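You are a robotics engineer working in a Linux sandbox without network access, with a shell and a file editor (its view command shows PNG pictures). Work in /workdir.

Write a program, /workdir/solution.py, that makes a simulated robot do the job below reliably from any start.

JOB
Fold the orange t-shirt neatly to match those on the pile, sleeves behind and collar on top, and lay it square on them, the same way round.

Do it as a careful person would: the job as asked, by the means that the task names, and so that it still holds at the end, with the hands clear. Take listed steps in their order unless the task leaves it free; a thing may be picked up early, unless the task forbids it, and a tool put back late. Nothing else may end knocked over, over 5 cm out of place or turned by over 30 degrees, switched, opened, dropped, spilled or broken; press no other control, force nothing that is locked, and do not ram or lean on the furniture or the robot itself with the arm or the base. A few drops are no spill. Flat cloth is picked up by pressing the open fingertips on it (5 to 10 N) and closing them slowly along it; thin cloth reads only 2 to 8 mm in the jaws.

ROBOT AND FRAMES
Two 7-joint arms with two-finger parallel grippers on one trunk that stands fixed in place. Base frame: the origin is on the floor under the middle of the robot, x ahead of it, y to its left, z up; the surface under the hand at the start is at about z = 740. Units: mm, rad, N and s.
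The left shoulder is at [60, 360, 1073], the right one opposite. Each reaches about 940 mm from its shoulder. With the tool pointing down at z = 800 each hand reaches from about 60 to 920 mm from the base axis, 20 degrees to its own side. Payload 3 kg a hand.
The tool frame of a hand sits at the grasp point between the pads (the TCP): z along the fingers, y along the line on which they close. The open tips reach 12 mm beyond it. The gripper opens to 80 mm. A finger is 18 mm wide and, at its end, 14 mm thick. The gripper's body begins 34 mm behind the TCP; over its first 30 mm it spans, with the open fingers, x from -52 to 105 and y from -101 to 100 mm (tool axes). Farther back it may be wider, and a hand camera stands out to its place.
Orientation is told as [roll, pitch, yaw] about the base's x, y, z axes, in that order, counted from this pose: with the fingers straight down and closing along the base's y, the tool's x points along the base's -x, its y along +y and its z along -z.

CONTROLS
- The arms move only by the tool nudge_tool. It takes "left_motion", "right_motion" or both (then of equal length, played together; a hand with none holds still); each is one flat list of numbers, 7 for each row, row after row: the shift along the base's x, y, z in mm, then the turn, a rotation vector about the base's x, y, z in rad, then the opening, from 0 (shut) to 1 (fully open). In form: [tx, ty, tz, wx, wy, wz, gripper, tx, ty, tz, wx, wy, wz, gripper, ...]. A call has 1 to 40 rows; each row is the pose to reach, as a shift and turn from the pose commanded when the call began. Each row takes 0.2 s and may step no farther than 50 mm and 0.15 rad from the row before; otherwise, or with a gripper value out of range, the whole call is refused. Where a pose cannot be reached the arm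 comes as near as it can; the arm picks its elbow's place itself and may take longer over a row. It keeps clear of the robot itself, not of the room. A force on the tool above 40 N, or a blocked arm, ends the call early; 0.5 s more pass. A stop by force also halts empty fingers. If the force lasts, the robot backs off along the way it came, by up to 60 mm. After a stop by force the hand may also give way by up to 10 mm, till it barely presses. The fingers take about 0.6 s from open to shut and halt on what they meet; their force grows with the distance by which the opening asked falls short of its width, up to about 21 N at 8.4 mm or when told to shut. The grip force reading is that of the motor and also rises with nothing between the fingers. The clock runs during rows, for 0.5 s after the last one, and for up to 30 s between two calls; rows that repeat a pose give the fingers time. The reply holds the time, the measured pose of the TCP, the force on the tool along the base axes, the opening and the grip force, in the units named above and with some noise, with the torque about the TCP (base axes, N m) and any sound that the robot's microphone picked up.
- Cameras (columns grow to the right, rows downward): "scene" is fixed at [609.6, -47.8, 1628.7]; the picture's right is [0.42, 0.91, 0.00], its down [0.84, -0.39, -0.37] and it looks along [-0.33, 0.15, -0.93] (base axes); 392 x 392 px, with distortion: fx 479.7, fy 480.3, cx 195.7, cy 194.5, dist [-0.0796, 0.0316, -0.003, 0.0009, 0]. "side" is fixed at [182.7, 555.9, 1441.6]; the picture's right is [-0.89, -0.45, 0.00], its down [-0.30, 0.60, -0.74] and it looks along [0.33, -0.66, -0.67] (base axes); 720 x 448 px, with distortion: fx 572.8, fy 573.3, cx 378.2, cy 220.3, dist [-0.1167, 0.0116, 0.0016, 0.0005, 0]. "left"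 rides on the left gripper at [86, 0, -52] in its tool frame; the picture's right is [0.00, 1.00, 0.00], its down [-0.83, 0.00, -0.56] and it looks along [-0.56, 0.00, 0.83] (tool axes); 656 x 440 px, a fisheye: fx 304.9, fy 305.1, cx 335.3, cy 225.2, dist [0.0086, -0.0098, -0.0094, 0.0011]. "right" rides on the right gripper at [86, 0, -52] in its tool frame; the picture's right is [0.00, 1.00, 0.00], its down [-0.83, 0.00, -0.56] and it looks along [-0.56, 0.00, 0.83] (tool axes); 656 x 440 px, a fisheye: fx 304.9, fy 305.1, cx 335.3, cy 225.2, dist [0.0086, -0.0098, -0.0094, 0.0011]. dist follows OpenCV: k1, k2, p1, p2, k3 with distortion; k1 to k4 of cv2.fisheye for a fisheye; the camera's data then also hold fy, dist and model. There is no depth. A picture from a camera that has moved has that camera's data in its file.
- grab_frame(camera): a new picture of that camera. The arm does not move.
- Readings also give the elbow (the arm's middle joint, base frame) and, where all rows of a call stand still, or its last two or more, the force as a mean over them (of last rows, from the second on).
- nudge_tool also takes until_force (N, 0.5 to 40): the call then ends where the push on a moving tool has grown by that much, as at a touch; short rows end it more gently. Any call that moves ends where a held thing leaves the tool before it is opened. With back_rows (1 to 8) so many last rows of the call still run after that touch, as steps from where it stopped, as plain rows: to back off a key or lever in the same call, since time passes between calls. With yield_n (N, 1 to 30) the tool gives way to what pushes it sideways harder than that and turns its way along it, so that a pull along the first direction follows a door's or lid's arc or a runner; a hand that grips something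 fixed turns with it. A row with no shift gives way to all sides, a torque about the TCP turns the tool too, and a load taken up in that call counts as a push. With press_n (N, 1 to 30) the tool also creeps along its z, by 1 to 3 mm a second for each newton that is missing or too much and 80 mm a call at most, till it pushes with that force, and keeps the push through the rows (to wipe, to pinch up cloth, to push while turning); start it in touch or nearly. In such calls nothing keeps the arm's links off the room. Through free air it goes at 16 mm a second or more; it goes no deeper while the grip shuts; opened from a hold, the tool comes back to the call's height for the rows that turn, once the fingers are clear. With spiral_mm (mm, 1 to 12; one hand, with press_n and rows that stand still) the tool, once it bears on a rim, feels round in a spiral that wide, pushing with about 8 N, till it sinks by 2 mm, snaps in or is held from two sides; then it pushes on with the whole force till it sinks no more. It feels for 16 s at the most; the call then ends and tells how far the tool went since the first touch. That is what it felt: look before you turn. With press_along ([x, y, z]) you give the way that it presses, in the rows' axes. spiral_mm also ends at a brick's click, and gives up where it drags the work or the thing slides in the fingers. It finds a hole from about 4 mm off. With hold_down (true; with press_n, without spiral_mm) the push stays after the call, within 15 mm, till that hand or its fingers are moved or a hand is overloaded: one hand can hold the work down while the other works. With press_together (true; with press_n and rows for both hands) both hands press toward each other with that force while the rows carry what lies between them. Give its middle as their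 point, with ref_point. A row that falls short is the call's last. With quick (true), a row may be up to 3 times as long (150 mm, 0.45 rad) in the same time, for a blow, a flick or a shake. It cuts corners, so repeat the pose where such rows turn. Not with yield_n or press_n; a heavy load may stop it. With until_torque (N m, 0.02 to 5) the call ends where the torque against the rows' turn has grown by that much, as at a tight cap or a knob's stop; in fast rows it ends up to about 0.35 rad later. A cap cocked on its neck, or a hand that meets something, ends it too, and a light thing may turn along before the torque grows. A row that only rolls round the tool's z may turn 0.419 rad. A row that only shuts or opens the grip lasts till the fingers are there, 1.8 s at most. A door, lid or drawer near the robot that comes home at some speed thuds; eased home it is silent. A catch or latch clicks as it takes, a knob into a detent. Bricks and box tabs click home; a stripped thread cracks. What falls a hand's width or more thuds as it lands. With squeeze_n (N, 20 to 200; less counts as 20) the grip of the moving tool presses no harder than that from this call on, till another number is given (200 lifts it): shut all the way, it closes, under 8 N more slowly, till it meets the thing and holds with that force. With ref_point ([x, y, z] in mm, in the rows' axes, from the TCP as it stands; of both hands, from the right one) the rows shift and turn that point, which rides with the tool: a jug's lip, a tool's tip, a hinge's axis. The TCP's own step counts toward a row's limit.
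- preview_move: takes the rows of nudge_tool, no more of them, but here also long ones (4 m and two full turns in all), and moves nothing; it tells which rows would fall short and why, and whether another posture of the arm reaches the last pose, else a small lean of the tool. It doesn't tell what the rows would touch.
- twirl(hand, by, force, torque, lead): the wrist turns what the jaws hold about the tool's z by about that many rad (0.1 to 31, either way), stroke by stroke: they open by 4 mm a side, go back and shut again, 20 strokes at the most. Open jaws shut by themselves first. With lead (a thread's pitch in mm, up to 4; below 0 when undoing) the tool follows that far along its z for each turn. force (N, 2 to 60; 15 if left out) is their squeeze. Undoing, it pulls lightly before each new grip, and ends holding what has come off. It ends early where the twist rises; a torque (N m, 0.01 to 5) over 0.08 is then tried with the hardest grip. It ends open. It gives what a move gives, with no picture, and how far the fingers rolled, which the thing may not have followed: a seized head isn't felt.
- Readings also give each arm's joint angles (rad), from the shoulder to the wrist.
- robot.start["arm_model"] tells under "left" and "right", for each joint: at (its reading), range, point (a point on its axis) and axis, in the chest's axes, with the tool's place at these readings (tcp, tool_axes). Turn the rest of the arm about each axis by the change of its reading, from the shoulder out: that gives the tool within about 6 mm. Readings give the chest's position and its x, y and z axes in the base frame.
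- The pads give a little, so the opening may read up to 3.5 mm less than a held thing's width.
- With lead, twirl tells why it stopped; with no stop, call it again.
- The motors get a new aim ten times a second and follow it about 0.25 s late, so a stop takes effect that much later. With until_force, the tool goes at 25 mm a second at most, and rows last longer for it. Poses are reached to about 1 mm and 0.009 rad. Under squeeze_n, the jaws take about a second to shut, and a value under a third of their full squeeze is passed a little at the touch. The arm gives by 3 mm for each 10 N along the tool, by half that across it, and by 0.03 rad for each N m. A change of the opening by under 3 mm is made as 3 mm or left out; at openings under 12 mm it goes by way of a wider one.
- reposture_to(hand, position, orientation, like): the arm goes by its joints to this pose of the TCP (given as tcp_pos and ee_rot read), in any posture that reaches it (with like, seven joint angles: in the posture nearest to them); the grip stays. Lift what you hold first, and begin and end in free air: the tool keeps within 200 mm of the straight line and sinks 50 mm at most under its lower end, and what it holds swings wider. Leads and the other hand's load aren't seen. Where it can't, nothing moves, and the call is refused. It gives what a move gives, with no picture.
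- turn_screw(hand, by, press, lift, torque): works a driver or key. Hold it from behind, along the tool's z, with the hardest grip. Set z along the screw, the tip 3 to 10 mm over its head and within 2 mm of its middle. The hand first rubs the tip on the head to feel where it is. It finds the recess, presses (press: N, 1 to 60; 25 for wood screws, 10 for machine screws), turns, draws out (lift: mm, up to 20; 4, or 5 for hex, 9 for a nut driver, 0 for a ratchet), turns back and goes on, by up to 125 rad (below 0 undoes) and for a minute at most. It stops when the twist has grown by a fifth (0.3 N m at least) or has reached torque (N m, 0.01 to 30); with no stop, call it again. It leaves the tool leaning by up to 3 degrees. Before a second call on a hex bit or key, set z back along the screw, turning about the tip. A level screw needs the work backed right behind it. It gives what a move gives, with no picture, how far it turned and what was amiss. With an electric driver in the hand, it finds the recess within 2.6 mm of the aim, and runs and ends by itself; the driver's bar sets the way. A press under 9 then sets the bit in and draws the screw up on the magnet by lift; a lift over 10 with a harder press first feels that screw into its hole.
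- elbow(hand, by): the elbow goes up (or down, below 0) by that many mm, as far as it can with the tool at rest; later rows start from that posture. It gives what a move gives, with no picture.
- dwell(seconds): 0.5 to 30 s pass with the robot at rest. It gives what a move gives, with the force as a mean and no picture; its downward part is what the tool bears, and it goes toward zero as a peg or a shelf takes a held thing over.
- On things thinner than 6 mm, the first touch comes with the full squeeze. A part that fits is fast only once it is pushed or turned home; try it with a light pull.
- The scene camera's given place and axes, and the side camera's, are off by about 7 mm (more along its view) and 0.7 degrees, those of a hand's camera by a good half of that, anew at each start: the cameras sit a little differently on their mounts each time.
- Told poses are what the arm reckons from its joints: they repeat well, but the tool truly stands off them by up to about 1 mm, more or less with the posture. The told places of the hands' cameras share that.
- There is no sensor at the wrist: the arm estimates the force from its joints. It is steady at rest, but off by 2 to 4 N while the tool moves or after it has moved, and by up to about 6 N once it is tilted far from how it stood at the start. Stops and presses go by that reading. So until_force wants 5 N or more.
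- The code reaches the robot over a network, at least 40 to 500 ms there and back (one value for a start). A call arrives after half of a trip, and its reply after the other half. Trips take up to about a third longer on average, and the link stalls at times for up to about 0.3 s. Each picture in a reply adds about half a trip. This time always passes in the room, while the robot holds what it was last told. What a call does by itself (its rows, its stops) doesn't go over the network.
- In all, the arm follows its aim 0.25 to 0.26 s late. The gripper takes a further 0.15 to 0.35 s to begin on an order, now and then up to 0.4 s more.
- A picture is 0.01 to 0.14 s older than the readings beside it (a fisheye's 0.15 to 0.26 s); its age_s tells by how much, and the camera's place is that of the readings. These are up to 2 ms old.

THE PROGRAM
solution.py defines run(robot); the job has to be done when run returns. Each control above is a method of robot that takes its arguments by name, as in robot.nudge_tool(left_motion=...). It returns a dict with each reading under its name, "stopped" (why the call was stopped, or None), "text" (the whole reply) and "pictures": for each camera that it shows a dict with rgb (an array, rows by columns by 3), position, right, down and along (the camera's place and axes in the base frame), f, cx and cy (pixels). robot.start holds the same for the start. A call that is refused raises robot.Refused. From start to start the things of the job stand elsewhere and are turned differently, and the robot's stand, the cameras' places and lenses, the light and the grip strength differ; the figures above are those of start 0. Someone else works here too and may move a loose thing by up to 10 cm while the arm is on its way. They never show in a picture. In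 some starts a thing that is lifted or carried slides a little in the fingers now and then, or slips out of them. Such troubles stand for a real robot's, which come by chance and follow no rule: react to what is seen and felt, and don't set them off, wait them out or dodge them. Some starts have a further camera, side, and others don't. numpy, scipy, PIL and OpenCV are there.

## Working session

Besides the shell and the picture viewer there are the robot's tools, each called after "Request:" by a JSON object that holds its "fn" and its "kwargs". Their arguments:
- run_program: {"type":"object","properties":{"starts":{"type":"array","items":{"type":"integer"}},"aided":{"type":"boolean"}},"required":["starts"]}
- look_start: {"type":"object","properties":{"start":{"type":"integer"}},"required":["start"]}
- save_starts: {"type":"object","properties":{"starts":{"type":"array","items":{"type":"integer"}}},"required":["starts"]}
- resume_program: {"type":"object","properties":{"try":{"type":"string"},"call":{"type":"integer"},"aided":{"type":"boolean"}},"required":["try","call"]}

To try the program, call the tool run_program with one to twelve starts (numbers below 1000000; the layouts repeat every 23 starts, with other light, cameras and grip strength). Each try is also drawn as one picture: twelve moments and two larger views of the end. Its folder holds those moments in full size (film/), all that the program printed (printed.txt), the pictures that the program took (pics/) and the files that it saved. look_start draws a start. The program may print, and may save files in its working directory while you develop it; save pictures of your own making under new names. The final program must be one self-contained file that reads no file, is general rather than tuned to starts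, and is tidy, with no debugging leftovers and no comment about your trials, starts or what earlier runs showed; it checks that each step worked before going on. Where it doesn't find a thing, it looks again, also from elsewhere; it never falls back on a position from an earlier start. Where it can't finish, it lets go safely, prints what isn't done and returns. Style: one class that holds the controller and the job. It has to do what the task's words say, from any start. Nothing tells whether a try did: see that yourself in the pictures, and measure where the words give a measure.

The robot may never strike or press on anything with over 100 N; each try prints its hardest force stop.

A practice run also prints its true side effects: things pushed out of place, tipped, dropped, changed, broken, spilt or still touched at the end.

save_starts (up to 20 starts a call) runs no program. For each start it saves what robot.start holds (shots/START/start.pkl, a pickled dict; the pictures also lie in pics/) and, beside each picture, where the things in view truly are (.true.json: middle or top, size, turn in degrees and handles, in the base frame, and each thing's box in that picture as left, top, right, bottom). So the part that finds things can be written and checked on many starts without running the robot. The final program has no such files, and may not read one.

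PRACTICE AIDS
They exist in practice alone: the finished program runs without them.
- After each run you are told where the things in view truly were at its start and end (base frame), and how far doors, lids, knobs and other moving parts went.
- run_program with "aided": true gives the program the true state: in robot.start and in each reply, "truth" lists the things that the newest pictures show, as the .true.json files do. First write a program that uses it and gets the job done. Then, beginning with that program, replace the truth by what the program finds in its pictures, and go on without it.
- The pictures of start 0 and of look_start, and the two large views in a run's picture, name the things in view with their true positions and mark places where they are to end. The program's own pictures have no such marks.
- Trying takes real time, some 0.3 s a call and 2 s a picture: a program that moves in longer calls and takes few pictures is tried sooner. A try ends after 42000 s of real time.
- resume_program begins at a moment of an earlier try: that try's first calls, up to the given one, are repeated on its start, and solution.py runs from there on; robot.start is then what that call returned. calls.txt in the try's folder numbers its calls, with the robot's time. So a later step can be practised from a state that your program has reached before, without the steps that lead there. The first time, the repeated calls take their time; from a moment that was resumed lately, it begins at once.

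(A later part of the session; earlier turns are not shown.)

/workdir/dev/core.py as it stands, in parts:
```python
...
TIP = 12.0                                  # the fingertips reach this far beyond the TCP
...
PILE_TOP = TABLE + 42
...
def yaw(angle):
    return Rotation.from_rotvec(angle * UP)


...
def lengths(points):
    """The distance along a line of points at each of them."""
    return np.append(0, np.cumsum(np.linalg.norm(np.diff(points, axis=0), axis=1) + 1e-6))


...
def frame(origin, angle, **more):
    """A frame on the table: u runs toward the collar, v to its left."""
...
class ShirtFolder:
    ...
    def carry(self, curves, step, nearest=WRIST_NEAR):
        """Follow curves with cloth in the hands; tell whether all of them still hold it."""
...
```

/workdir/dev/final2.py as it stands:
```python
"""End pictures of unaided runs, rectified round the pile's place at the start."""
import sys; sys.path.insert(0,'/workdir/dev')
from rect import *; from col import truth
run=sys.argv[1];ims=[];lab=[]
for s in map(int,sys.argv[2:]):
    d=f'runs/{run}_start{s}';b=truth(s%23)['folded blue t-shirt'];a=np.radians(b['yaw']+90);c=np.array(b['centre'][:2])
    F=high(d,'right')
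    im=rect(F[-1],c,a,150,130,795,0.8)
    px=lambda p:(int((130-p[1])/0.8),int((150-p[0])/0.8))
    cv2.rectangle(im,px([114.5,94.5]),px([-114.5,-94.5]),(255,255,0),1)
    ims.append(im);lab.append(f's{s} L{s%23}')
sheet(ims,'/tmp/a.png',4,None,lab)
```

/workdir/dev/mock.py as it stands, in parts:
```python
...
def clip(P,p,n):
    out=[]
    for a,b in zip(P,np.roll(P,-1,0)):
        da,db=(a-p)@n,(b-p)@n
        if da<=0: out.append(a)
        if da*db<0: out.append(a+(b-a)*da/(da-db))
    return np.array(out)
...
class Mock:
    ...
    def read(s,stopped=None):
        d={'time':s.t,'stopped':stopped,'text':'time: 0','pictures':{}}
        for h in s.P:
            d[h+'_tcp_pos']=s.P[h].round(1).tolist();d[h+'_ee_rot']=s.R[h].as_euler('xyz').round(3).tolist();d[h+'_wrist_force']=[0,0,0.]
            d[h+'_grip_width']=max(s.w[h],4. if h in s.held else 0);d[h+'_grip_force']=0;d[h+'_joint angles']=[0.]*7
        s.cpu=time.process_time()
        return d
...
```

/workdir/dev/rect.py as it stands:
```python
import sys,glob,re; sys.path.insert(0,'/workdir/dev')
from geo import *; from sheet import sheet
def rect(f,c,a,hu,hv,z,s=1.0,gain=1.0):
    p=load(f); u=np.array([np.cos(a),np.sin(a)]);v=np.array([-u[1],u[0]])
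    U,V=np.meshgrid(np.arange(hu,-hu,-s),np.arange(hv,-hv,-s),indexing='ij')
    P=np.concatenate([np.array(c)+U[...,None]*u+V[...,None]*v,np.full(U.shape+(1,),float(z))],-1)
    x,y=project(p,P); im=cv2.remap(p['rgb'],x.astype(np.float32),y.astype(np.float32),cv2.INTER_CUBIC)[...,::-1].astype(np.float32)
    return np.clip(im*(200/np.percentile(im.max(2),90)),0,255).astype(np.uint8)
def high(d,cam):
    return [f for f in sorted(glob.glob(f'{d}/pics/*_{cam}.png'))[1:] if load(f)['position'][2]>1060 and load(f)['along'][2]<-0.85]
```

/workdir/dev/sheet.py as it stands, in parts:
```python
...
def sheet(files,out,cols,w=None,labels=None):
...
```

Request:
{"fn": "resume_program", "kwargs": {"try": "014_start329", "call": 62}}

```text
start 329: the program ran to its end; ended at 176 s after 23 calls; force stops 0; side effects: kid tee is still touched; picture: runs/015_start329/film.png
truly, at the start (base frame, mm): orange t-shirt middle [574.0, 95.0, 742.0], its own corners (two of the hem, then the upper outer ends) [[335.0, -60.0, 742.0], [351.0, 272.0, 742.0], [701.0, 341.0, 743.0], [677.0, -163.0, 743.0]], the middle of its top edge [777.0, 85.0, 742.0], 100% lying open; folded blue t-shirt middle [525.0, -375.0, 771.0], turned -66.0 degrees; folded green t-shirt middle [533.0, -369.0, 750.0], turned -68.0 degrees
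truly, at the end (base frame, mm): orange t-shirt middle [516.0, -373.0, 793.0], its own corners (two of the hem, then the upper outer ends) [[573.0, -302.0, 790.0], [607.0, -360.0, 791.0], [518.0, -299.0, 798.0], [568.0, -395.0, 791.0]], the middle of its top edge [620.0, -326.0, 783.0], 27% lying open; folded blue t-shirt middle [524.0, -376.0, 771.0], turned -66.0 degrees; folded green t-shirt middle [533.0, -369.0, 750.0], turned -68.0 degrees
[594.6, -265.6, 851.9] [0.4, 0.4, -0.3]
[572.4, -303.9, 851.8] [0.7, 1.9, -0.1]
[551.7, -342.4, 852.0] [0.0, 1.2, -0.1]
[529.9, -381.4, 852.3] [1.7, 0.7, -0.1]
[508.4, -418.8, 851.8] [0.5, 1.4, -1.0]
[487.4, -456.7, 852.3] [0.6, 0.9, 0.0]
[477.6, -475.7, 809.4] [0.9, 1.2, 1.0]
```

```bash
cd /workdir/runs/015_start329; ls pics/*.png | tr '\n' ' '; python3 - <<'E'
import cv2,numpy as np,glob
F=sorted(glob.glob('pics/*_left.png'))[-8:]
ims=[]
for f in F:
    im=cv2.imread(f)[20:290,150:560];im=cv2.resize(im,None,fx=1.3,fy=1.3,interpolation=cv2.INTER_CUBIC);im=np.clip(im*1.7,0,255).astype(np.uint8);cv2.putText(im,f[5:8],(5,25),0,.8,(0,255,255),2);ims.append(im)
ims.append(ims[0]*0)
cv2.imwrite('/tmp/a.png',np.vstack([np.hstack(ims[k:k+3]) for k in (0,3,6)]))
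E
```

```text
pics/083_right.png pics/085_left.png pics/087_left.png pics/088_right.png pics/091_left.png pics/092_right.png pics/094_left.png pics/095_right.png pics/097_left.png pics/098_right.png pics/101_left.png pics/102_right.png pics/104_left.png pics/105_right.png pics/107_left.png pics/108_right.png 
```

View /tmp/a.png

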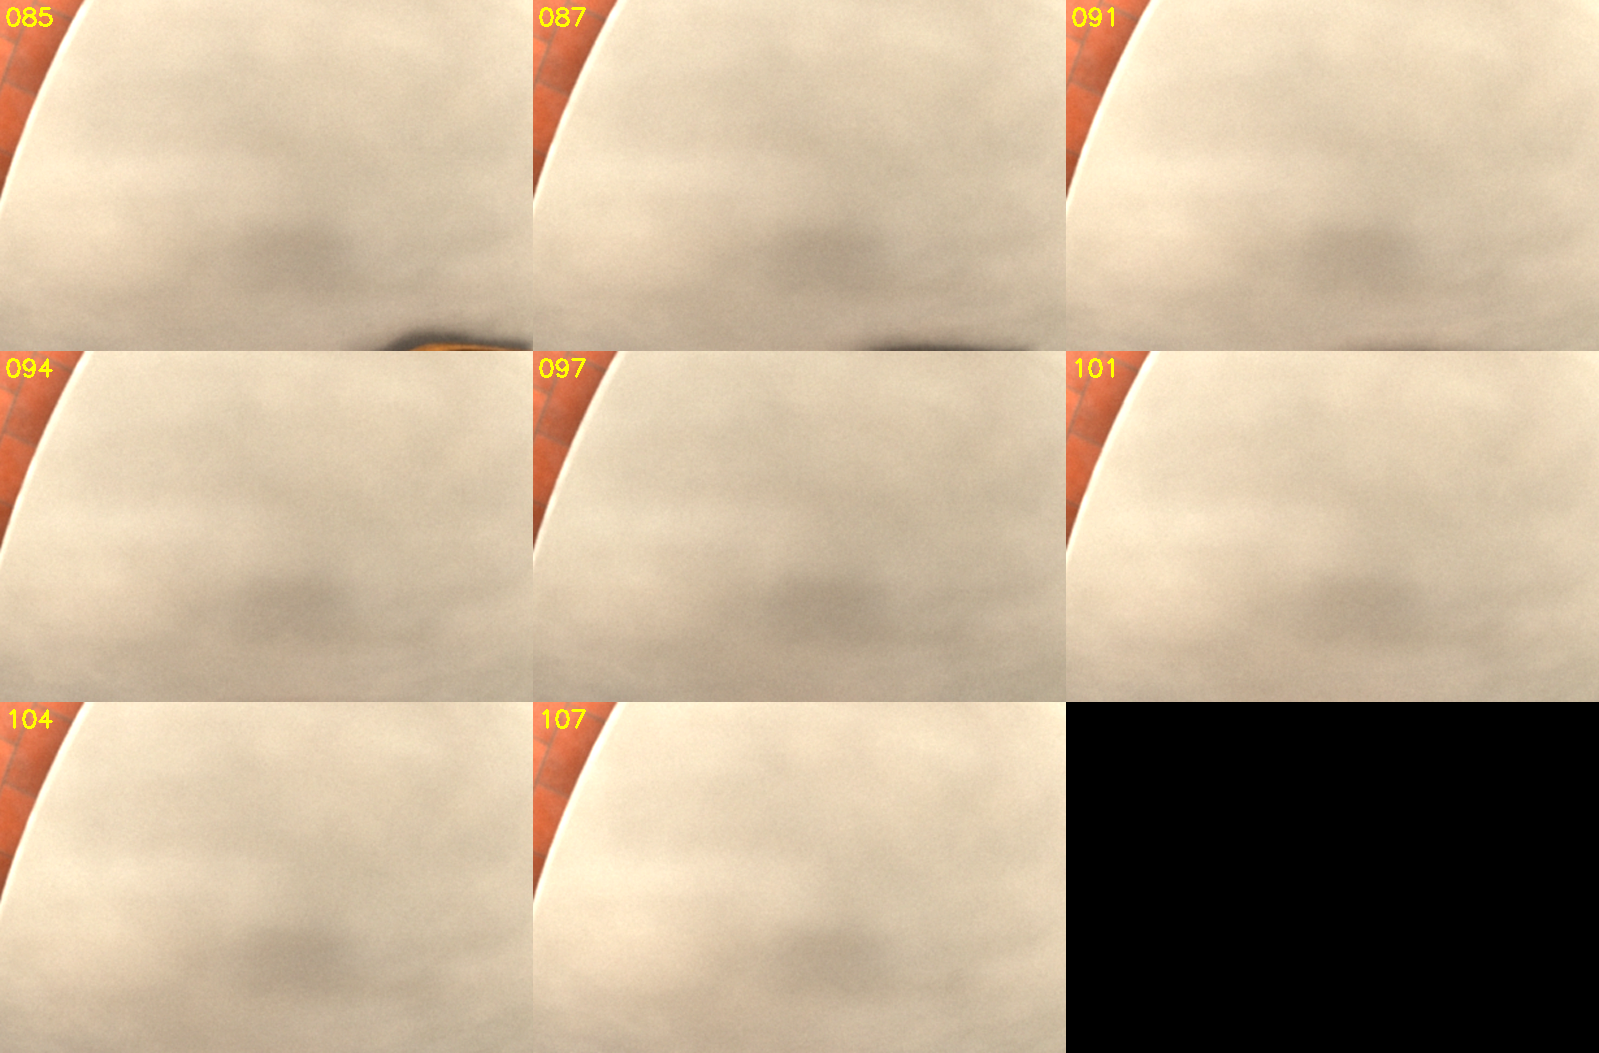

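```bash
cd /workdir/runs/015_start329; python3 - <<'E'
import cv2,numpy as np,glob
ims=[]
for f in sorted(glob.glob('pics/*_right.png'))[:8]:
    im=cv2.imread(f)[0:400,60:600];im=np.clip(im*1.7,0,255).astype(np.uint8);cv2.putText(im,f[5:8],(5,25),0,.8,(0,255,255),2);ims.append(im)
im=cv2.imread('pics/091_left.png')[40:440,60:600][::-1,::-1].copy();ims.append(im)
cv2.imwrite('/tmp/a.png',np.vstack([np.hstack(ims[k:k+3]) for k in (0,3,6)]))
E
```

```text
(no output)
```

View /tmp/a.png

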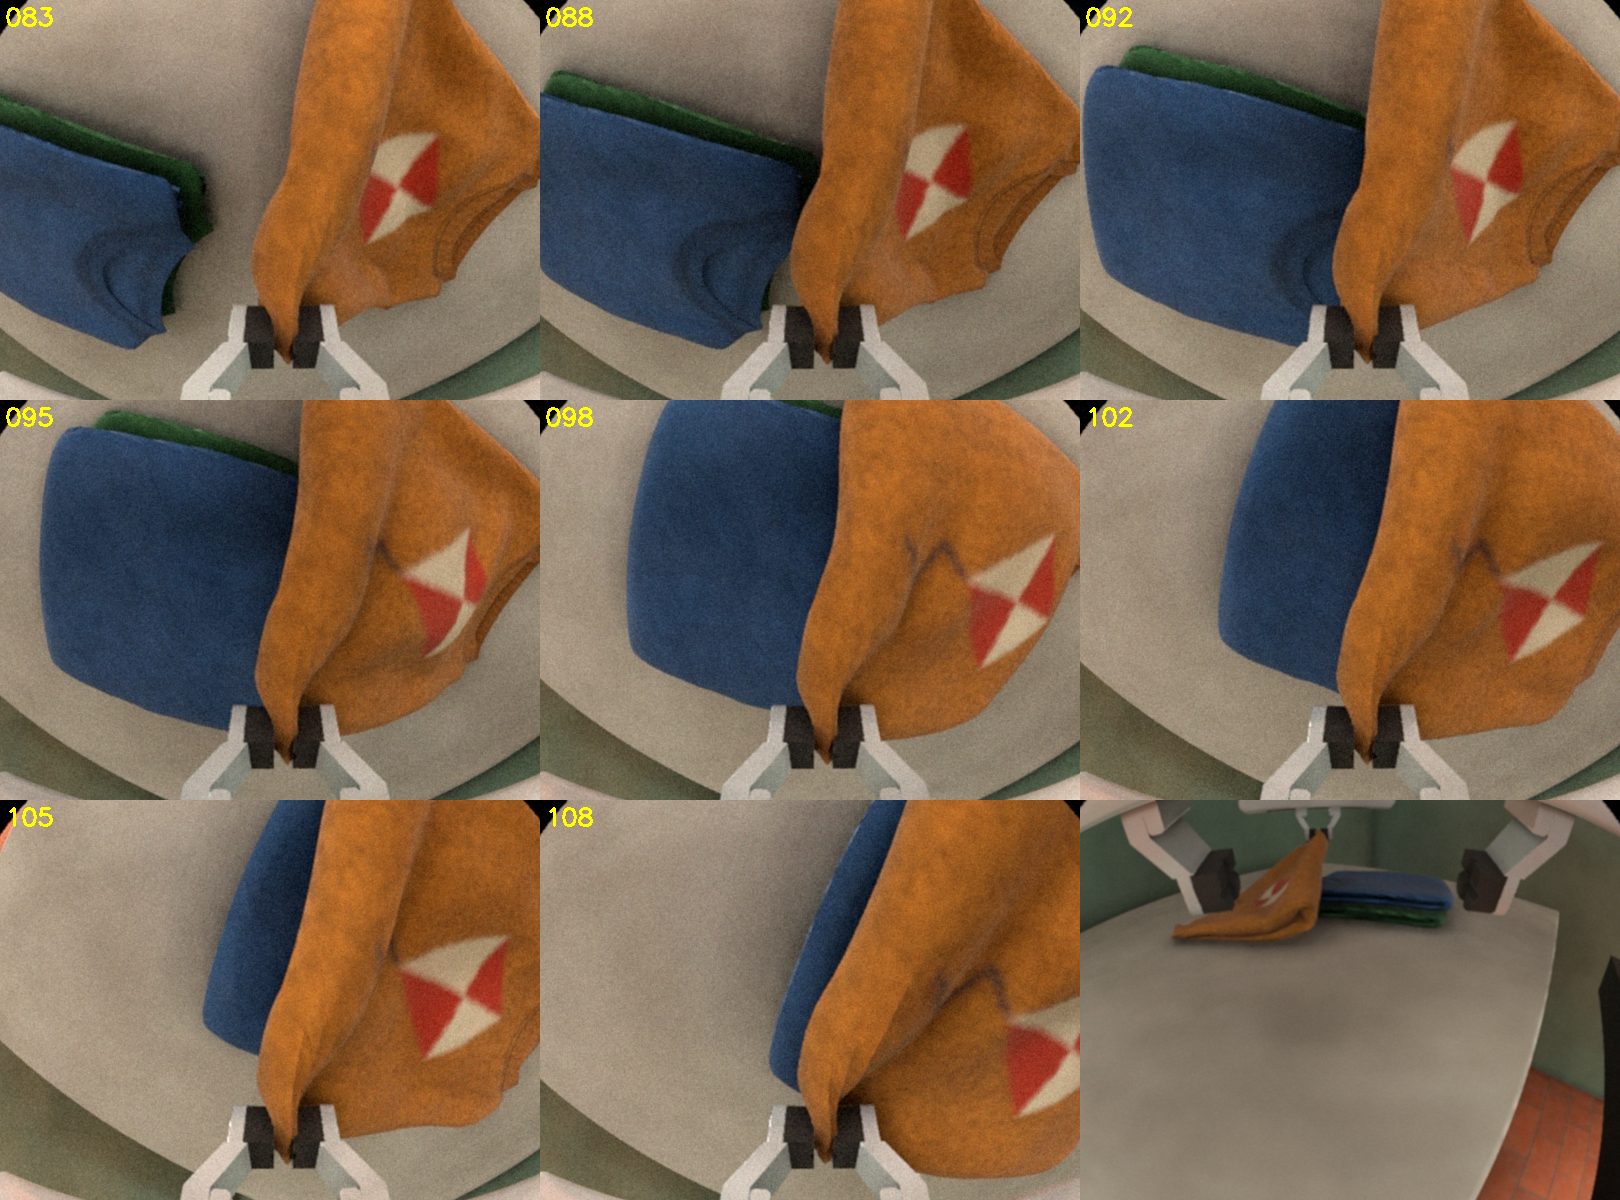

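```bash
cd /workdir; cat > dev/e9.py <<'E'

CASES = [dict(at=[618.7,-230.9], way=[[586.6,-279,-42.0],[476.7,-477.1,-42.0]]),
         dict(at=[716.2,-350.4], way=[[660,-375,-67.0],[600.7,-400.5,-69.0],[474.3,-484.7,-69.0]])]
def run(robot):
    J = ShirtFolder(robot)
    p, r, _ = J.aim['right']; J.aim['right'] = (p, r, 0.0)
    c = min(CASES, key=lambda c: np.linalg.norm(p[:2] - c['at']))
    W = np.array([[*p[:2], np.degrees(r.as_euler('xyz')[2])]] + c['way']); L = lengths(W[:, :2])
    s = np.linspace(0, L[-1], 60)
    x, y, a = (np.interp(s, L, k) for k in W.T)
    z = np.minimum(np.minimum(PILE_TOP + LIFT, p[2] - TIP + 0.3 * s), PILE_TOP + 14 + np.sqrt(90 * (L[-1] - s))) + TIP
    poses = np.column_stack([x, y, z, np.radians(a)]); run = lengths(poses * [1, 1, 1, 100])
    def curve(t):
        *place, angle = (np.interp(t * run[-1], run, column) for column in poses.T)
        return np.array(place), yaw(angle), 0.0
    print(J.carry({'right': curve}, STEP, 190), J.reading['right_tcp_pos'], J.reading['time'])
E
(cat dev/core.py; echo "STEP, LIFT = 26, 58"; cat dev/e9.py) > solution.py
```

```text
(no output)
```

Request:
{"fn": "resume_program", "kwargs": {"try": "014_start329", "call": 62}}

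```text
start 329: the program ran to its end; ended at 155 s after 1 calls; force stops 0; side effects: kid tee is still touched; picture: runs/016_start329/film.png
truly, at the start (base frame, mm): orange t-shirt middle [574.0, 95.0, 742.0], its own corners (two of the hem, then the upper outer ends) [[335.0, -60.0, 742.0], [351.0, 272.0, 742.0], [701.0, 341.0, 743.0], [677.0, -163.0, 743.0]], the middle of its top edge [777.0, 85.0, 742.0], 100% lying open; folded blue t-shirt middle [525.0, -375.0, 771.0], turned -66.0 degrees; folded green t-shirt middle [533.0, -369.0, 750.0], turned -68.0 degrees
truly, at the end (base frame, mm): orange t-shirt middle [515.0, -373.0, 793.0], its own corners (two of the hem, then the upper outer ends) [[572.0, -302.0, 790.0], [606.0, -361.0, 792.0], [518.0, -300.0, 798.0], [568.0, -395.0, 791.0]], the middle of its top edge [618.0, -326.0, 783.0], 28% lying open; folded blue t-shirt middle [524.0, -376.0, 771.0], turned -66.0 degrees; folded green t-shirt middle [533.0, -369.0, 750.0], turned -68.0 degrees
True [476.6, -476.7, 809.1] 154.6
```

```bash
cd /workdir; (cat dev/core.py; echo "STEP, LIFT = 26, 58"; sed 's/\[586.6,-279,-42.0\],\[476.7,-477.1,-42.0\]/[603,-249,-41.5],[586.6,-279,-42.0],[521.1,-397,-42.0],[477.2,-477.3,-42.0]/' dev/e9.py; echo "    J.release(heading(np.radians(26)+np.pi+0.38),44)") > solution.py
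```

```text
(no output)
```

Request:
{"fn": "resume_program", "kwargs": {"try": "014_start329", "call": 62}}

```text
start 329: the program ran to its end; ended at 159 s after 3 calls; force stops 0; side effects: none; picture: runs/017_start329/film.png
truly, at the start (base frame, mm): orange t-shirt middle [574.0, 95.0, 742.0], its own corners (two of the hem, then the upper outer ends) [[335.0, -60.0, 742.0], [351.0, 272.0, 742.0], [701.0, 341.0, 743.0], [677.0, -163.0, 743.0]], the middle of its top edge [777.0, 85.0, 742.0], 100% lying open; folded blue t-shirt middle [525.0, -375.0, 771.0], turned -66.0 degrees; folded green t-shirt middle [533.0, -369.0, 750.0], turned -68.0 degrees
truly, at the end (base frame, mm): orange t-shirt middle [515.0, -373.0, 793.0], its own corners (two of the hem, then the upper outer ends) [[573.0, -302.0, 790.0], [606.0, -360.0, 791.0], [517.0, -300.0, 797.0], [568.0, -395.0, 791.0]], the middle of its top edge [619.0, -325.0, 782.0], 28% lying open; folded blue t-shirt middle [520.0, -384.0, 771.0], turned -66.0 degrees; folded green t-shirt middle [532.0, -370.0, 750.0], turned -68.0 degrees
True [477.1, -477.3, 808.9] 154.6
```

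```bash
cd /workdir; cat > /tmp/c.py <<'E'
import sys; sys.path.insert(0,'/workdir/dev')
from rect import *
import core
from core import frame
d='/workdir/runs/014_start329/pics/'
ims=[];lab=[]
c=np.array([525,-375.]);a=np.radians(24)
for k in ['069','089','103','119','132']:
    im=rect(d+k+'_right.png',c,a,190,170,775,0.8)
    F=frame(c,a)
    px=lambda P:np.column_stack([(170-P[:,1])/0.8,(190-P[:,0])/0.8]).round().astype(np.int32)
    B=np.array([[-107,-87],[107,-87],[107,87],[-107,87.]])
    cv2.polylines(im,[px(B)],True,(255,255,0),1)
    cv2.polylines(im,[px(F.local(frame([504,-407],np.radians(18)).world(B)))],True,(0,255,255),1)
    ims.append(im);lab.append(k)
sheet(ims,'/tmp/a.png',3,None,lab)
E
python3 /tmp/c.py
```

```text
(no output)
```

View /tmp/a.png

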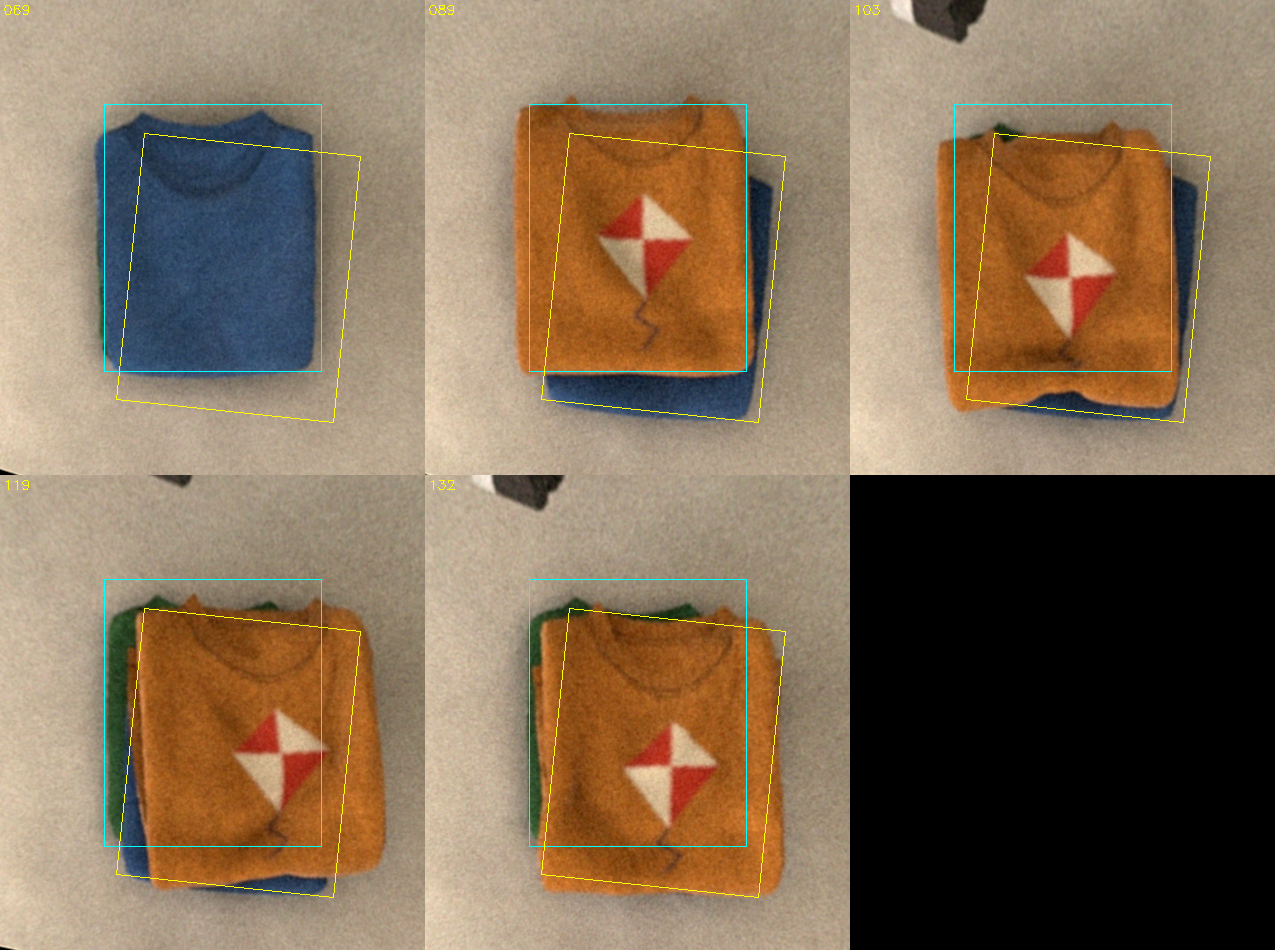

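```bash
cd /workdir; python3 - <<'E'
import glob,re,numpy as np,sys
sys.path.insert(0,'dev')
from core import frame,heading
for d in sorted(glob.glob('runs/01[1234]_start*')):
    try: L=open(d+'/log.txt').read().split('\n')
    except: continue
    D=[(i,eval(l[5:])) for i,l in enumerate(L) if l.startswith('done {')]
    for (i,a),(j,b) in zip(D,D[1:]):
        seg=L[i:j]
        if not any('pinched' in l for l in seg) or not any('laid' in l for l in seg): continue
        k=[n for n,l in enumerate(seg) if 'pinched' in l][-1];m=[n for n,l in enumerate(seg) if 'laid' in l][0]
        def P(l):
            r=re.search(r'\| r (\[[^\]]*\]) r(\[[^\]]*\])',l);return np.array(eval(r[1]))[:2],eval(r[2])[2]
        prev=[l for l in seg[:k] if '| r' in l][-1];(p0,y0),(p1,y1)=P(prev),P(seg[m-1])
        A=frame(a['origin'],np.radians(a['angle']));B=frame(b['origin'],np.radians(b['angle']))
        h=A.local(p0);mv=A.local(p1)-h;r=h-[a['length']/2,0];cr=r[0]*mv[1]-r[1]*mv[0]
        lev=cr/np.linalg.norm(mv)
        print(d[5:],'hand',h.round(),'move',mv.round(),'yaw',y1-y0,'| turned %.1f'%(b['angle']-a['angle']),'old %.1f new %.1f'%(np.degrees(cr/(6400+lev**2)),np.degrees(cr/(6400+r@r))),'cloth pt moved',(A.local(B.world(h))-h).round(),'collar %.0f>%.0f len %.0f>%.0f w %.0f>%.0f'%(a['collar'],b['collar'],a['length'],b['length'],a['width'],b['width']))
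E
```

```text
Traceback (most recent call last):
  File "<stdin>", line 7, in <module>
  File "<string>", line 1, in <module>
KeyError: -14.45118534
```

```bash
cd /workdir; cat > dev/pulls.py <<'E'
import glob,re,numpy as np,sys
sys.path.insert(0,'dev')
from core import frame,heading
def parse(l):
    g=lambda k:float(re.search(r"'%s': (-?[\d.]+)"%k,l)[1])
    return dict(origin=eval(re.search(r"'origin': (\[[^\]]*\])",l)[1]),**{k:g(k) for k in('angle','length','width','collar')})
for d in sorted(glob.glob('runs/%s_start*'%sys.argv[1])):
    try: L=open(d+'/log.txt').read().split('\n')
    except: continue
    D=[(i,parse(l)) for i,l in enumerate(L) if l.startswith('done {')]
    for (i,a),(j,b) in zip(D,D[1:]):
        seg=L[i:j]
        if not any('pinched' in l for l in seg) or not any('laid' in l for l in seg): continue
        k=[n for n,l in enumerate(seg) if 'pinched' in l][-1];m=[n for n,l in enumerate(seg) if 'laid' in l][0]
        def P(l):
            r=re.search(r'\| r (\[[^\]]*\]) r(\[[^\]]*\])',l);return np.array(eval(r[1]))[:2],eval(r[2])[2]
        prev=[l for l in seg[:k] if '| r' in l][-1];(p0,y0),(p1,y1)=P(prev),P([l for l in seg[:m] if '| r' in l][-1])
        A=frame(a['origin'],np.radians(a['angle']));B=frame(b['origin'],np.radians(b['angle']))
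        h=A.local(p0);mv=A.local(p1)-h;r=h-[a['length']/2,0];cr=r[0]*mv[1]-r[1]*mv[0]
        lev=cr/np.linalg.norm(mv)
        print(d[5:],'hand',h.round(),'move',mv.round(),'yaw',y1-y0,'| turned %.1f'%(b['angle']-a['angle']),'old %.1f new %.1f'%(np.degrees(cr/(6400+lev**2)),np.degrees(cr/(6400+r@r))),'cloth moved',(A.local(B.world(h))-h).round(),'collar %.0f>%.0f len %.0f>%.0f w %.0f>%.0f'%(a['collar'],b['collar'],a['length'],b['length'],a['width'],b['width']))
E
python3 dev/pulls.py '01[234]'
```

```text
012_start129 hand [113. -49.] move [ 34. -32.] yaw -3 | turned 10.3 old 12.5 new 10.9 cloth moved [ 27. -13.] collar -1>-10 len 226>224 w 181>187
012_start135 hand [120. -55.] move [ 29. -23.] yaw -5 | turned 6.8 old 10.5 new 8.8 cloth moved [ 20. -13.] collar -3>-5 len 230>229 w 186>190
012_start135 hand [82. 60.] move [17. 25.] yaw -12 | turned -6.1 old -10.4 new -9.4 cloth moved [14. 12.] collar -5>2 len 229>226 w 190>188
013_start233 hand [42. 46.] move [-26.   3.] yaw 4 | turned 3.1 old 7.3 new 4.1 cloth moved [-12.   1.] collar -9>-2 len 234>232 w 189>190
013_start234 hand [39. 42.] move [-22.   2.] yaw 4 | turned 1.8 old 5.9 new 3.3 cloth moved [-11.   3.] collar -18>-15 len 222>219 w 186>186
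013_start239 hand [140. -51.] move [  3. -24.] yaw -4 | turned -2.7 old -4.8 new -3.4 cloth moved [ -0. -12.] collar -7>-12 len 217>218 w 183>190
013_start245 hand [152.  61.] move [-0. 17.] yaw 3 | turned 3.4 old 4.8 new 3.3 cloth moved [ 1. 13.] collar -2>6 len 231>232 w 189>197
013_start248 hand [33. 44.] move [-20.   3.] yaw 4 | turned 3.2 old 4.6 new 2.2 cloth moved [-19.   4.] collar -6>1 len 232>233 w 185>188
013_start250 hand [35. 43.] move [-19.   1.] yaw 5 | turned 1.8 old 5.4 new 3.1 cloth moved [-6.  1.] collar 4>6 len 216>219 w 182>180
014_start329 hand [44.  1.] move [-37.  -1.] yaw -1 | turned 1.3 old 0.7 new 0.4 cloth moved [-22.  -0.] collar -1>-1 len 211>211 w 179>179
014_start329 hand [106. -48.] move [  0. -55.] yaw 0 | turned 3.5 old -0.1 new -0.1 cloth moved [ -1. -40.] collar -1>-10 len 211>221 w 179>187
014_start329 hand [78. 51.] move [-5. 34.] yaw -5 | turned -4.5 old -6.9 new -4.8 cloth moved [-5. 23.] collar -10>-4 len 221>222 w 187>186
014_start331 hand [145. -46.] move [  2. -28.] yaw -5 | turned -0.2 old -6.7 new -5.1 cloth moved [  4. -14.] collar -1>-12 len 223>224 w 177>182
```

```bash
cd /workdir; python3 - <<'E'
import cv2,numpy as np,glob
print(sorted(glob.glob('runs/014_start331/film/*')))
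ims=[cv2.imread(f'runs/014_start331/pics/{k}_right.png') for k in ('085','091')]
F=sorted(glob.glob('runs/014_start331/film/*.png'))
b=np.hstack([cv2.resize(cv2.imread(f),(437,437)) for f in F[7:10]])
a=np.hstack(ims)[:,:1311]
cv2.imwrite('/tmp/a.png',np.vstack([a,b]))
E
```

```text
['runs/014_start331/film/00_0s.png', 'runs/014_start331/film/01_15s.png', 'runs/014_start331/film/02_30s.png', 'runs/014_start331/film/03_43s.png', 'runs/014_start331/film/04_63s.png', 'runs/014_start331/film/05_77s.png', 'runs/014_start331/film/06_91s.png', 'runs/014_start331/film/07_106s.png', 'runs/014_start331/film/08_120s.png', 'runs/014_start331/film/09_139s.png', 'runs/014_start331/film/10_156s.png', 'runs/014_start331/film/11_174s.png']
```

View /tmp/a.png

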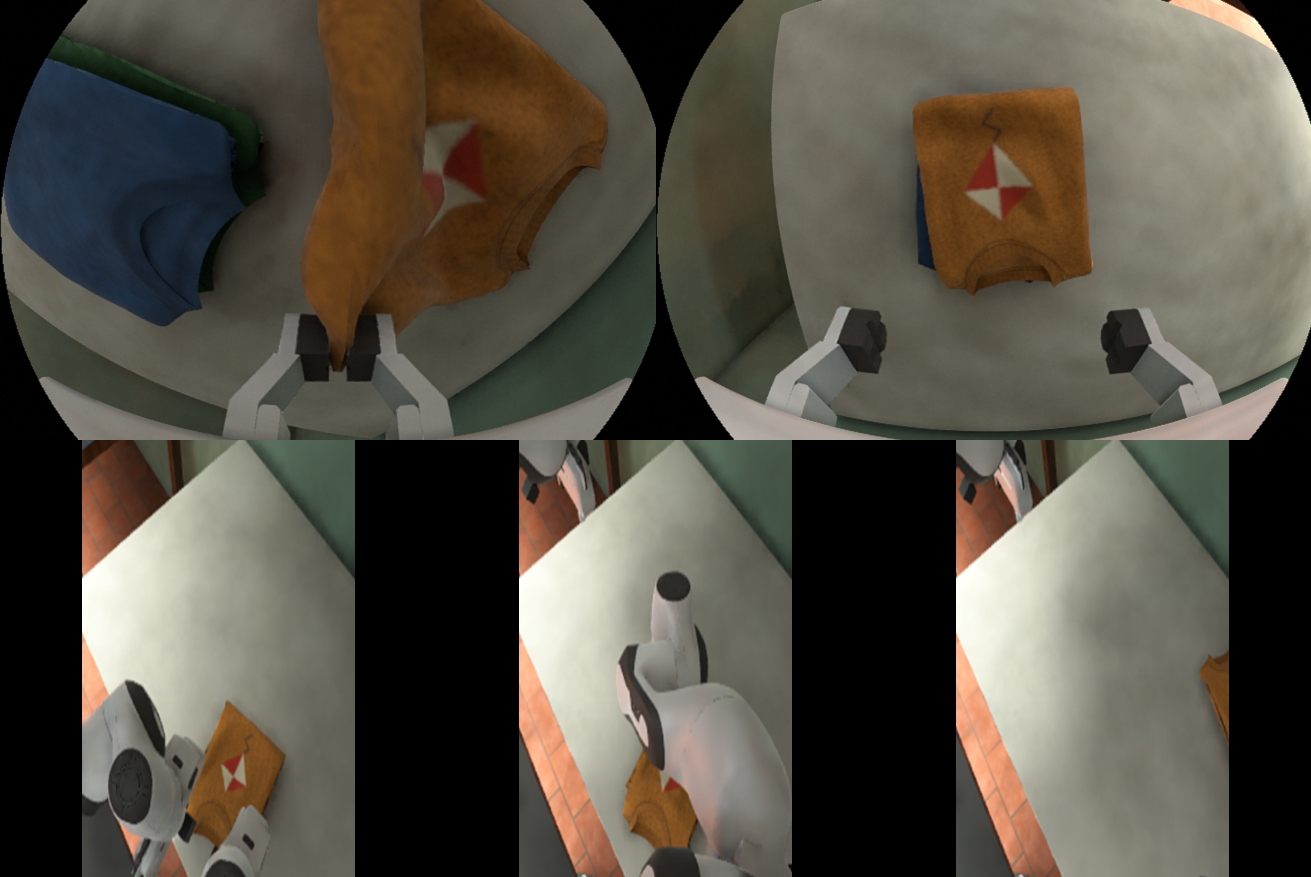

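```bash
cd /workdir; diff dev/core_r6.py dev/core.py; python3 dev/final2.py 013 231 232 233 234 239 240 243 244 245 248 250 252
```

```text
31a32
> GYRATION = 80.0                             # the radius at which friction resists its turning
222c223
<             fences.append((heading(angle - SLANT), corner - 38 * heading(angle - SLANT), 0))
---
>             fences.append((heading(angle - SLANT), corner - 42 * heading(angle - SLANT), 0))
728c729
<             grip.goal = moved.world([-30, grip.across - 6])     # hides the hem; the tow shifts this half leftward
---
>             grip.goal = moved.world([-30, grip.across - 8])     # hides the hem; the tow shifts this half leftward
775c776
<         """A spot on the bundle's edge, the way to draw it out, and the pose that gives; None if no pull helps."""
---
>         """A spot on the bundle's edge, the way that edge faces, and the pose to draw it to; None if no pull helps."""
779c780
<             return np.array([0, -corner]), np.pi + 0.38, target
---
>             return np.array([0, -corner]), np.pi + 0.38, frame(target.world([0, 4]), target.angle)
784c785
<         pulls = []
---
>         best, least = None, self.offset() - 4
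788,791c789,794
<             angle = bundle.angle + distance * lever / (80 ** 2 + lever ** 2)
<             pulls.append((spot, outward, frame(frame(bundle.world(spot + distance * heading(way)), angle).world(-spot), angle)))
<         best = min(pulls, key=lambda pull: self.offset(pull[2]))
<         return best if self.offset(best[2]) < self.offset() - 5 else None
---
>             angle = bundle.angle + distance * lever / (GYRATION ** 2 + lever ** 2)
>             pose = frame(frame(bundle.world(spot + distance * heading(way)), angle).world(-spot), angle)
>             cost = self.offset(pose) + 0.06 * spot[0]       # far from the fold, a pull slides the halves apart
>             if cost < least:
>                 best, least = (spot, outward, pose), cost
>         return best
800c803,804
<             angles = first + turn * share + swerve * np.sin(np.pi * share)
---
>             short = 0.065 if late else 0.0      # on the pile the bundle swivels more readily
>             angles = first + (turn + short) * share + swerve * np.sin(np.pi * share)
```

View /tmp/a.png

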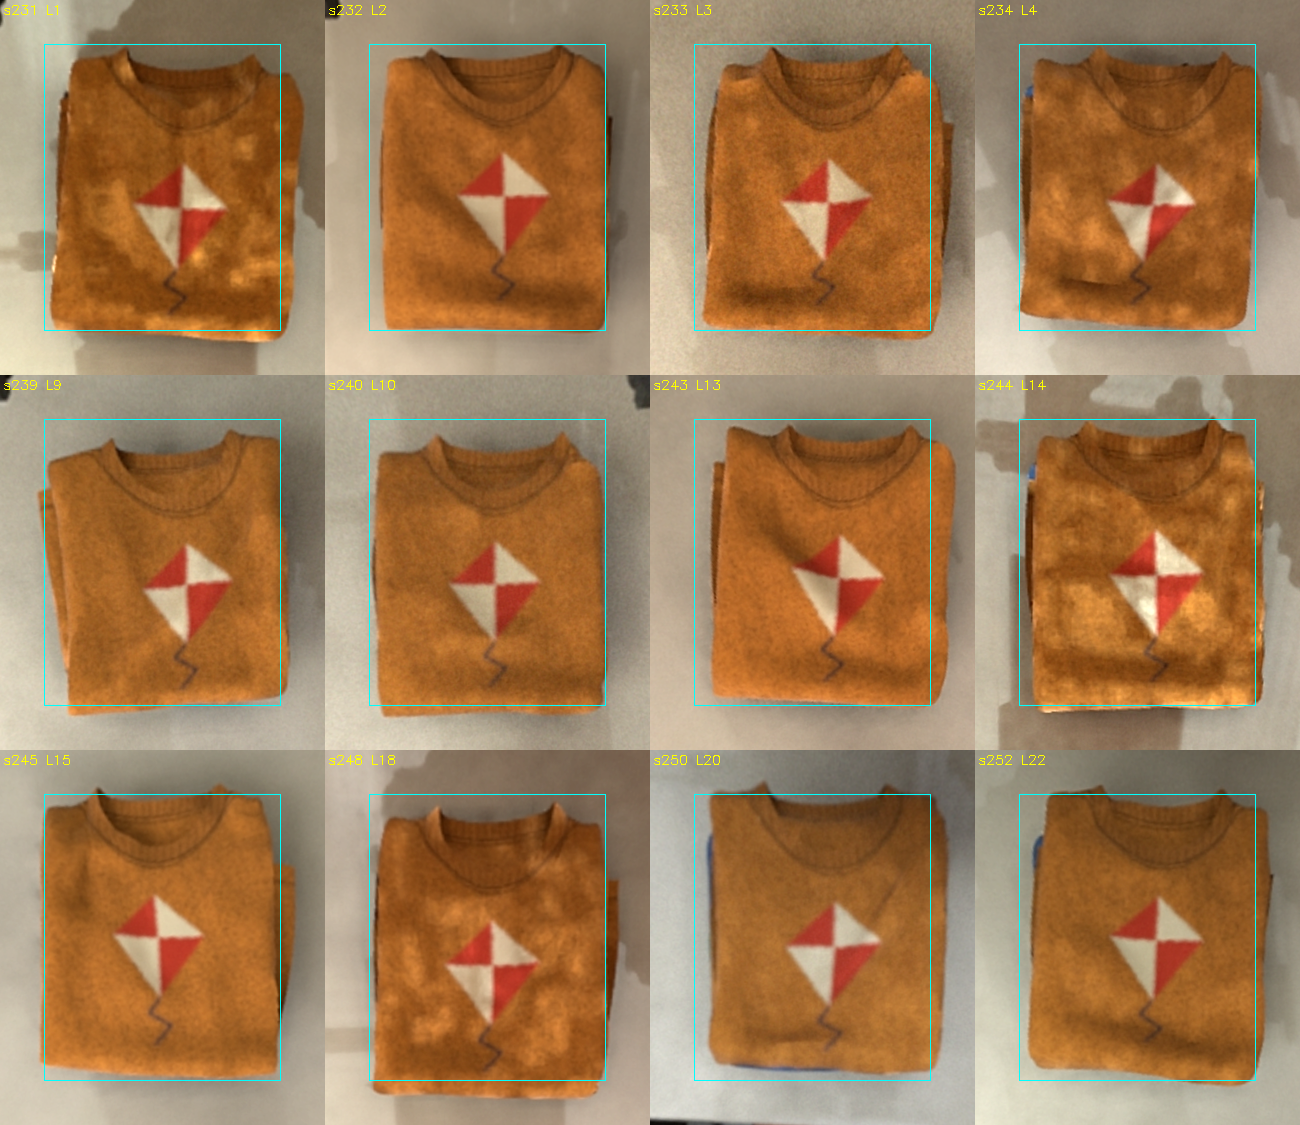

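```bash
cd /workdir; grep -n "lift =" dev/core_r*.py | cut -c1-150; cat dev/geo.py | head -40; cat dev/col.py | head -30; sed -n 1,60p dev/mock.py
```

```text
dev/core_r5.py:810:        lift = min(14 + 0.25 * np.linalg.norm(end - held), 58)
dev/core_r6.py:834:        lift = min(14 + 0.25 * np.linalg.norm(end - held), 58)
dev/core_r7.py:838:        lift = min(14 + 0.25 * np.linalg.norm(end - held), 58)
import numpy as np,cv2,json,pickle
def project(p,P):
    P=np.asarray(P,float); d=P-np.asarray(p['position'])
    x=d@np.asarray(p['right']);y=d@np.asarray(p['down']);z=d@np.asarray(p['along'])
    k=p['dist']
    if p['model']=='fisheye':
        r=np.hypot(x,y)+1e-9;t=np.arctan2(r,z);t2=t*t
        td=t*(1+t2*(k[0]+t2*(k[1]+t2*(k[2]+t2*k[3]))))
        u=x/r*td;v=y/r*td; ok=t<1.15
    else:
        zz=np.maximum(z,1e-6);a=x/zz;b=y/zz;r2=a*a+b*b;g=1+r2*(k[0]+r2*(k[1]+r2*k[4]))
        u=a*g+2*k[2]*a*b+k[3]*(r2+2*a*a);v=b*g+k[2]*(r2+2*b*b)+2*k[3]*a*b; ok=(z>0)&(r2<1.2)
    return np.where(ok,p['f']*u+p['cx'],-9),np.where(ok,p['fy']*v+p['cy'],-9)
def top(p,z,x0=150,x1=900,y0=-650,y1=500,s=1.0):
    xs=np.arange(x1,x0,-s);ys=np.arange(y1,y0,-s)
    X,Y=np.meshgrid(xs,ys,indexing='ij')
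    u,v=project(p,np.stack([X,Y,np.full_like(X,z)],-1))
    return cv2.remap(p['rgb'],u.astype(np.float32),v.astype(np.float32),cv2.INTER_CUBIC)
def grid(im,x1,y1,s,step=50):
    im=im.copy();H,W=im.shape[:2]
    for x in range(int(x1//step*step),int(x1-H*s),-step):
        r=int(round((x1-x)/s));cv2.line(im,(0,r),(8,r),(255,255,255),1);cv2.putText(im,str(x),(10,r+4),0,0.35,(255,255,255),1)
        for y in range(int(y1//step*step),int(y1-W*s),-step):
            cv2.circle(im,(int(round((y1-y)/s)),r),1,(0,255,255),-1)
    for y in range(int(y1//step*step),int(y1-W*s),-step):
        c=int(round((y1-y)/s));cv2.putText(im,str(y),(c-12,12),0,0.35,(255,255,255),1)
    return im
def load(f):
    p=json.load(open(f[:-4]+'.json'));p['rgb']=cv2.imread(f)[...,::-1].copy();return p
def start(i): return pickle.load(open(f'/workdir/shots/{i}/start.pkl','rb'))
from geo import *
import glob
def truth(i):
    d={}
    for f in glob.glob(f'/workdir/shots/{i}/pics/*.true.json'):
        for o in json.load(open(f))['things']: d[o['name']]=o
    return d
if __name__=='__main__':
  for i in range(23):
    s=start(i);T=truth(i)
    for cam in('left','right'):
        p=s['pictures'][cam];im=cv2.GaussianBlur(p['rgb'].astype(np.float32),(0,0),2)
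        def col(P):
            u,v=project(p,P)
            if 0<=u<656 and 0<=v<440: return im[int(v),int(u)].round().astype(int).tolist()
        o=T['orange t-shirt'];n=np.array(o['neck']);b=np.array(T['folded blue t-shirt']['centre'])
        print(i,cam[0],'or',col(n-[80,0,0]),'tab',col(n+[70,0,0]),'blue',col(b+[60,0,10]),'tab2',col(b+[200,0,-30]))
"""Kinematic stand-in for the robot, only to catch coding errors."""
import sys,numpy as np,cv2,pickle,time
sys.path.insert(0,'/workdir/dev')
from geo import project,start
from col import truth
from scipy.spatial.transform import Rotation as Rot
DOWN=np.diag([-1.,1,-1])
half=np.array([[0, 166.5], [267, 165], [251, 204], [343, 260], [399, 164],[440, 63], [449, 53.5], [437.5, 28.5], [434.5, 0]])
T=np.vstack([half,half[-2::-1]*[1,-1]])
def clip(P,p,n):
    out=[]
    for a,b in zip(P,np.roll(P,-1,0)):
        da,db=(a-p)@n,(b-p)@n
        if da<=0: out.append(a)
        if da*db<0: out.append(a+(b-a)*da/(da-db))
    return np.array(out)
def R2(a): return np.array([[np.cos(a),np.sin(a)],[-np.sin(a),np.cos(a)]])
class Refused(Exception): pass
class Mock:
    Refused=Refused
    def __init__(s,i,events=None):
        s.s=start(i);t=truth(i);o=t['orange t-shirt'];k=np.array(o['own_corners'])[:,:2]
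        O=(k[0]+k[1])/2;ax=np.array(o['neck'][:2])-O
        s.polys=[T@R2(np.arctan2(ax[1],ax[0]))+O];s.z=742
        F=clip(clip(clip(T,np.array([0,94.5]),np.array([0,1])),np.array([0,-94.5]),np.array([0,-1])),np.array([220,0]),np.array([-1,0]))-[334.5,0]
        s.pile=[(F@R2(np.radians(t[n]['yaw']+90))+t[n]['centre'][:2],t[n]['centre'][2]+3,c) for n,c in(('folded green t-shirt',(30,60,30)),('folded blue t-shirt',(35,48,66)))]
        s.P={h:np.array(s.s[h+'_tcp_pos']) for h in('left','right')};s.R={h:Rot.from_euler('xyz',s.s[h+'_ee_rot']) for h in s.P}
        s.w={h:79.9 for h in s.P};s.t=0;s.held={};s.n=0;s.events=events or {};s.cpu=time.process_time();s.cputot=0
        s.start=s.read();s.start['pictures']=s.s['pictures'];s.gap=[]
    def read(s,stopped=None):
        d={'time':s.t,'stopped':stopped,'text':'time: 0','pictures':{}}
        for h in s.P:
            d[h+'_tcp_pos']=s.P[h].round(1).tolist();d[h+'_ee_rot']=s.R[h].as_euler('xyz').round(3).tolist();d[h+'_wrist_force']=[0,0,0.]
            d[h+'_grip_width']=max(s.w[h],4. if h in s.held else 0);d[h+'_grip_force']=0;d[h+'_joint angles']=[0.]*7
        s.cpu=time.process_time()
        return d
    def pic(s,h):
        if h not in s.P: return {}
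        p=dict(s.s['pictures'][h]);A=s.R[h].as_matrix()@DOWN
        p.update(position=s.P[h]+A@[86.3,0,-52],right=A@[0,1,0],down=A@[-.827,0,-.562],along=A@[-.562,0,.827])
        yy,xx=np.mgrid[0:440,0:656];a=(xx-p['cx'])/p['f'];b=(yy-p['cy'])/p['fy'];td=np.hypot(a,b)+1e-9;t=td.copy();k=p['dist']
        for _ in range(3): t=td/(1+t**2*(k[0]+t**2*(k[1]+t**2*(k[2]+t**2*k[3]))))
        r=(np.sin(t)*a/td)[...,None]*p['right']+(np.sin(t)*b/td)[...,None]*p['down']+np.cos(t)[...,None]*p['along']
        im=np.zeros((440,656,3),np.uint8);im[:]=(140,132,115)
        for P,z,c in s.pile+[(P,s.z,(140,85,35)) for P in s.polys]:
            if len(P)<3: continue
            m=np.zeros((2000,1200),np.uint8);cv2.fillPoly(m,[((P+[0,1000])*8).round().astype(np.int32)],1,shift=3)
            l=(z-p['position'][2])/np.minimum(r[...,2],-1e-3)
            im[cv2.remap(m,(p['position'][0]+l*r[...,0]).astype(np.float32),(p['position'][1]+l*r[...,1]+1000).astype(np.float32),0)>0]=c
        for sg in(-1,1):
            u,v=project(p,s.P[h]+A@[-4.5,sg*(6.5+s.w[h]/2),6.6]);cv2.ellipse(im,(int(round(u.item())),int(round(v.item()))),(22,31),0,0,360,(45,38,36),-1)
        im[td>1.1]=0;p['rgb']=im;return p
    def tick(s):
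        dt=time.process_time()-s.cpu;s.cputot+=dt;s.t+=dt+0.1;s.n+=1
        if s.n in s.events: s.events[s.n](s)
    def grab_frame(s,camera):
        s.tick();p=s.pic(camera);d=s.read();d['pictures']={camera:p};return d
    def preview_move(s,**kw):
        assert all(len(m)<=280 for m in kw.values());s.tick();return {'text':'every row is in reach'}
    def dwell(s,seconds):
```

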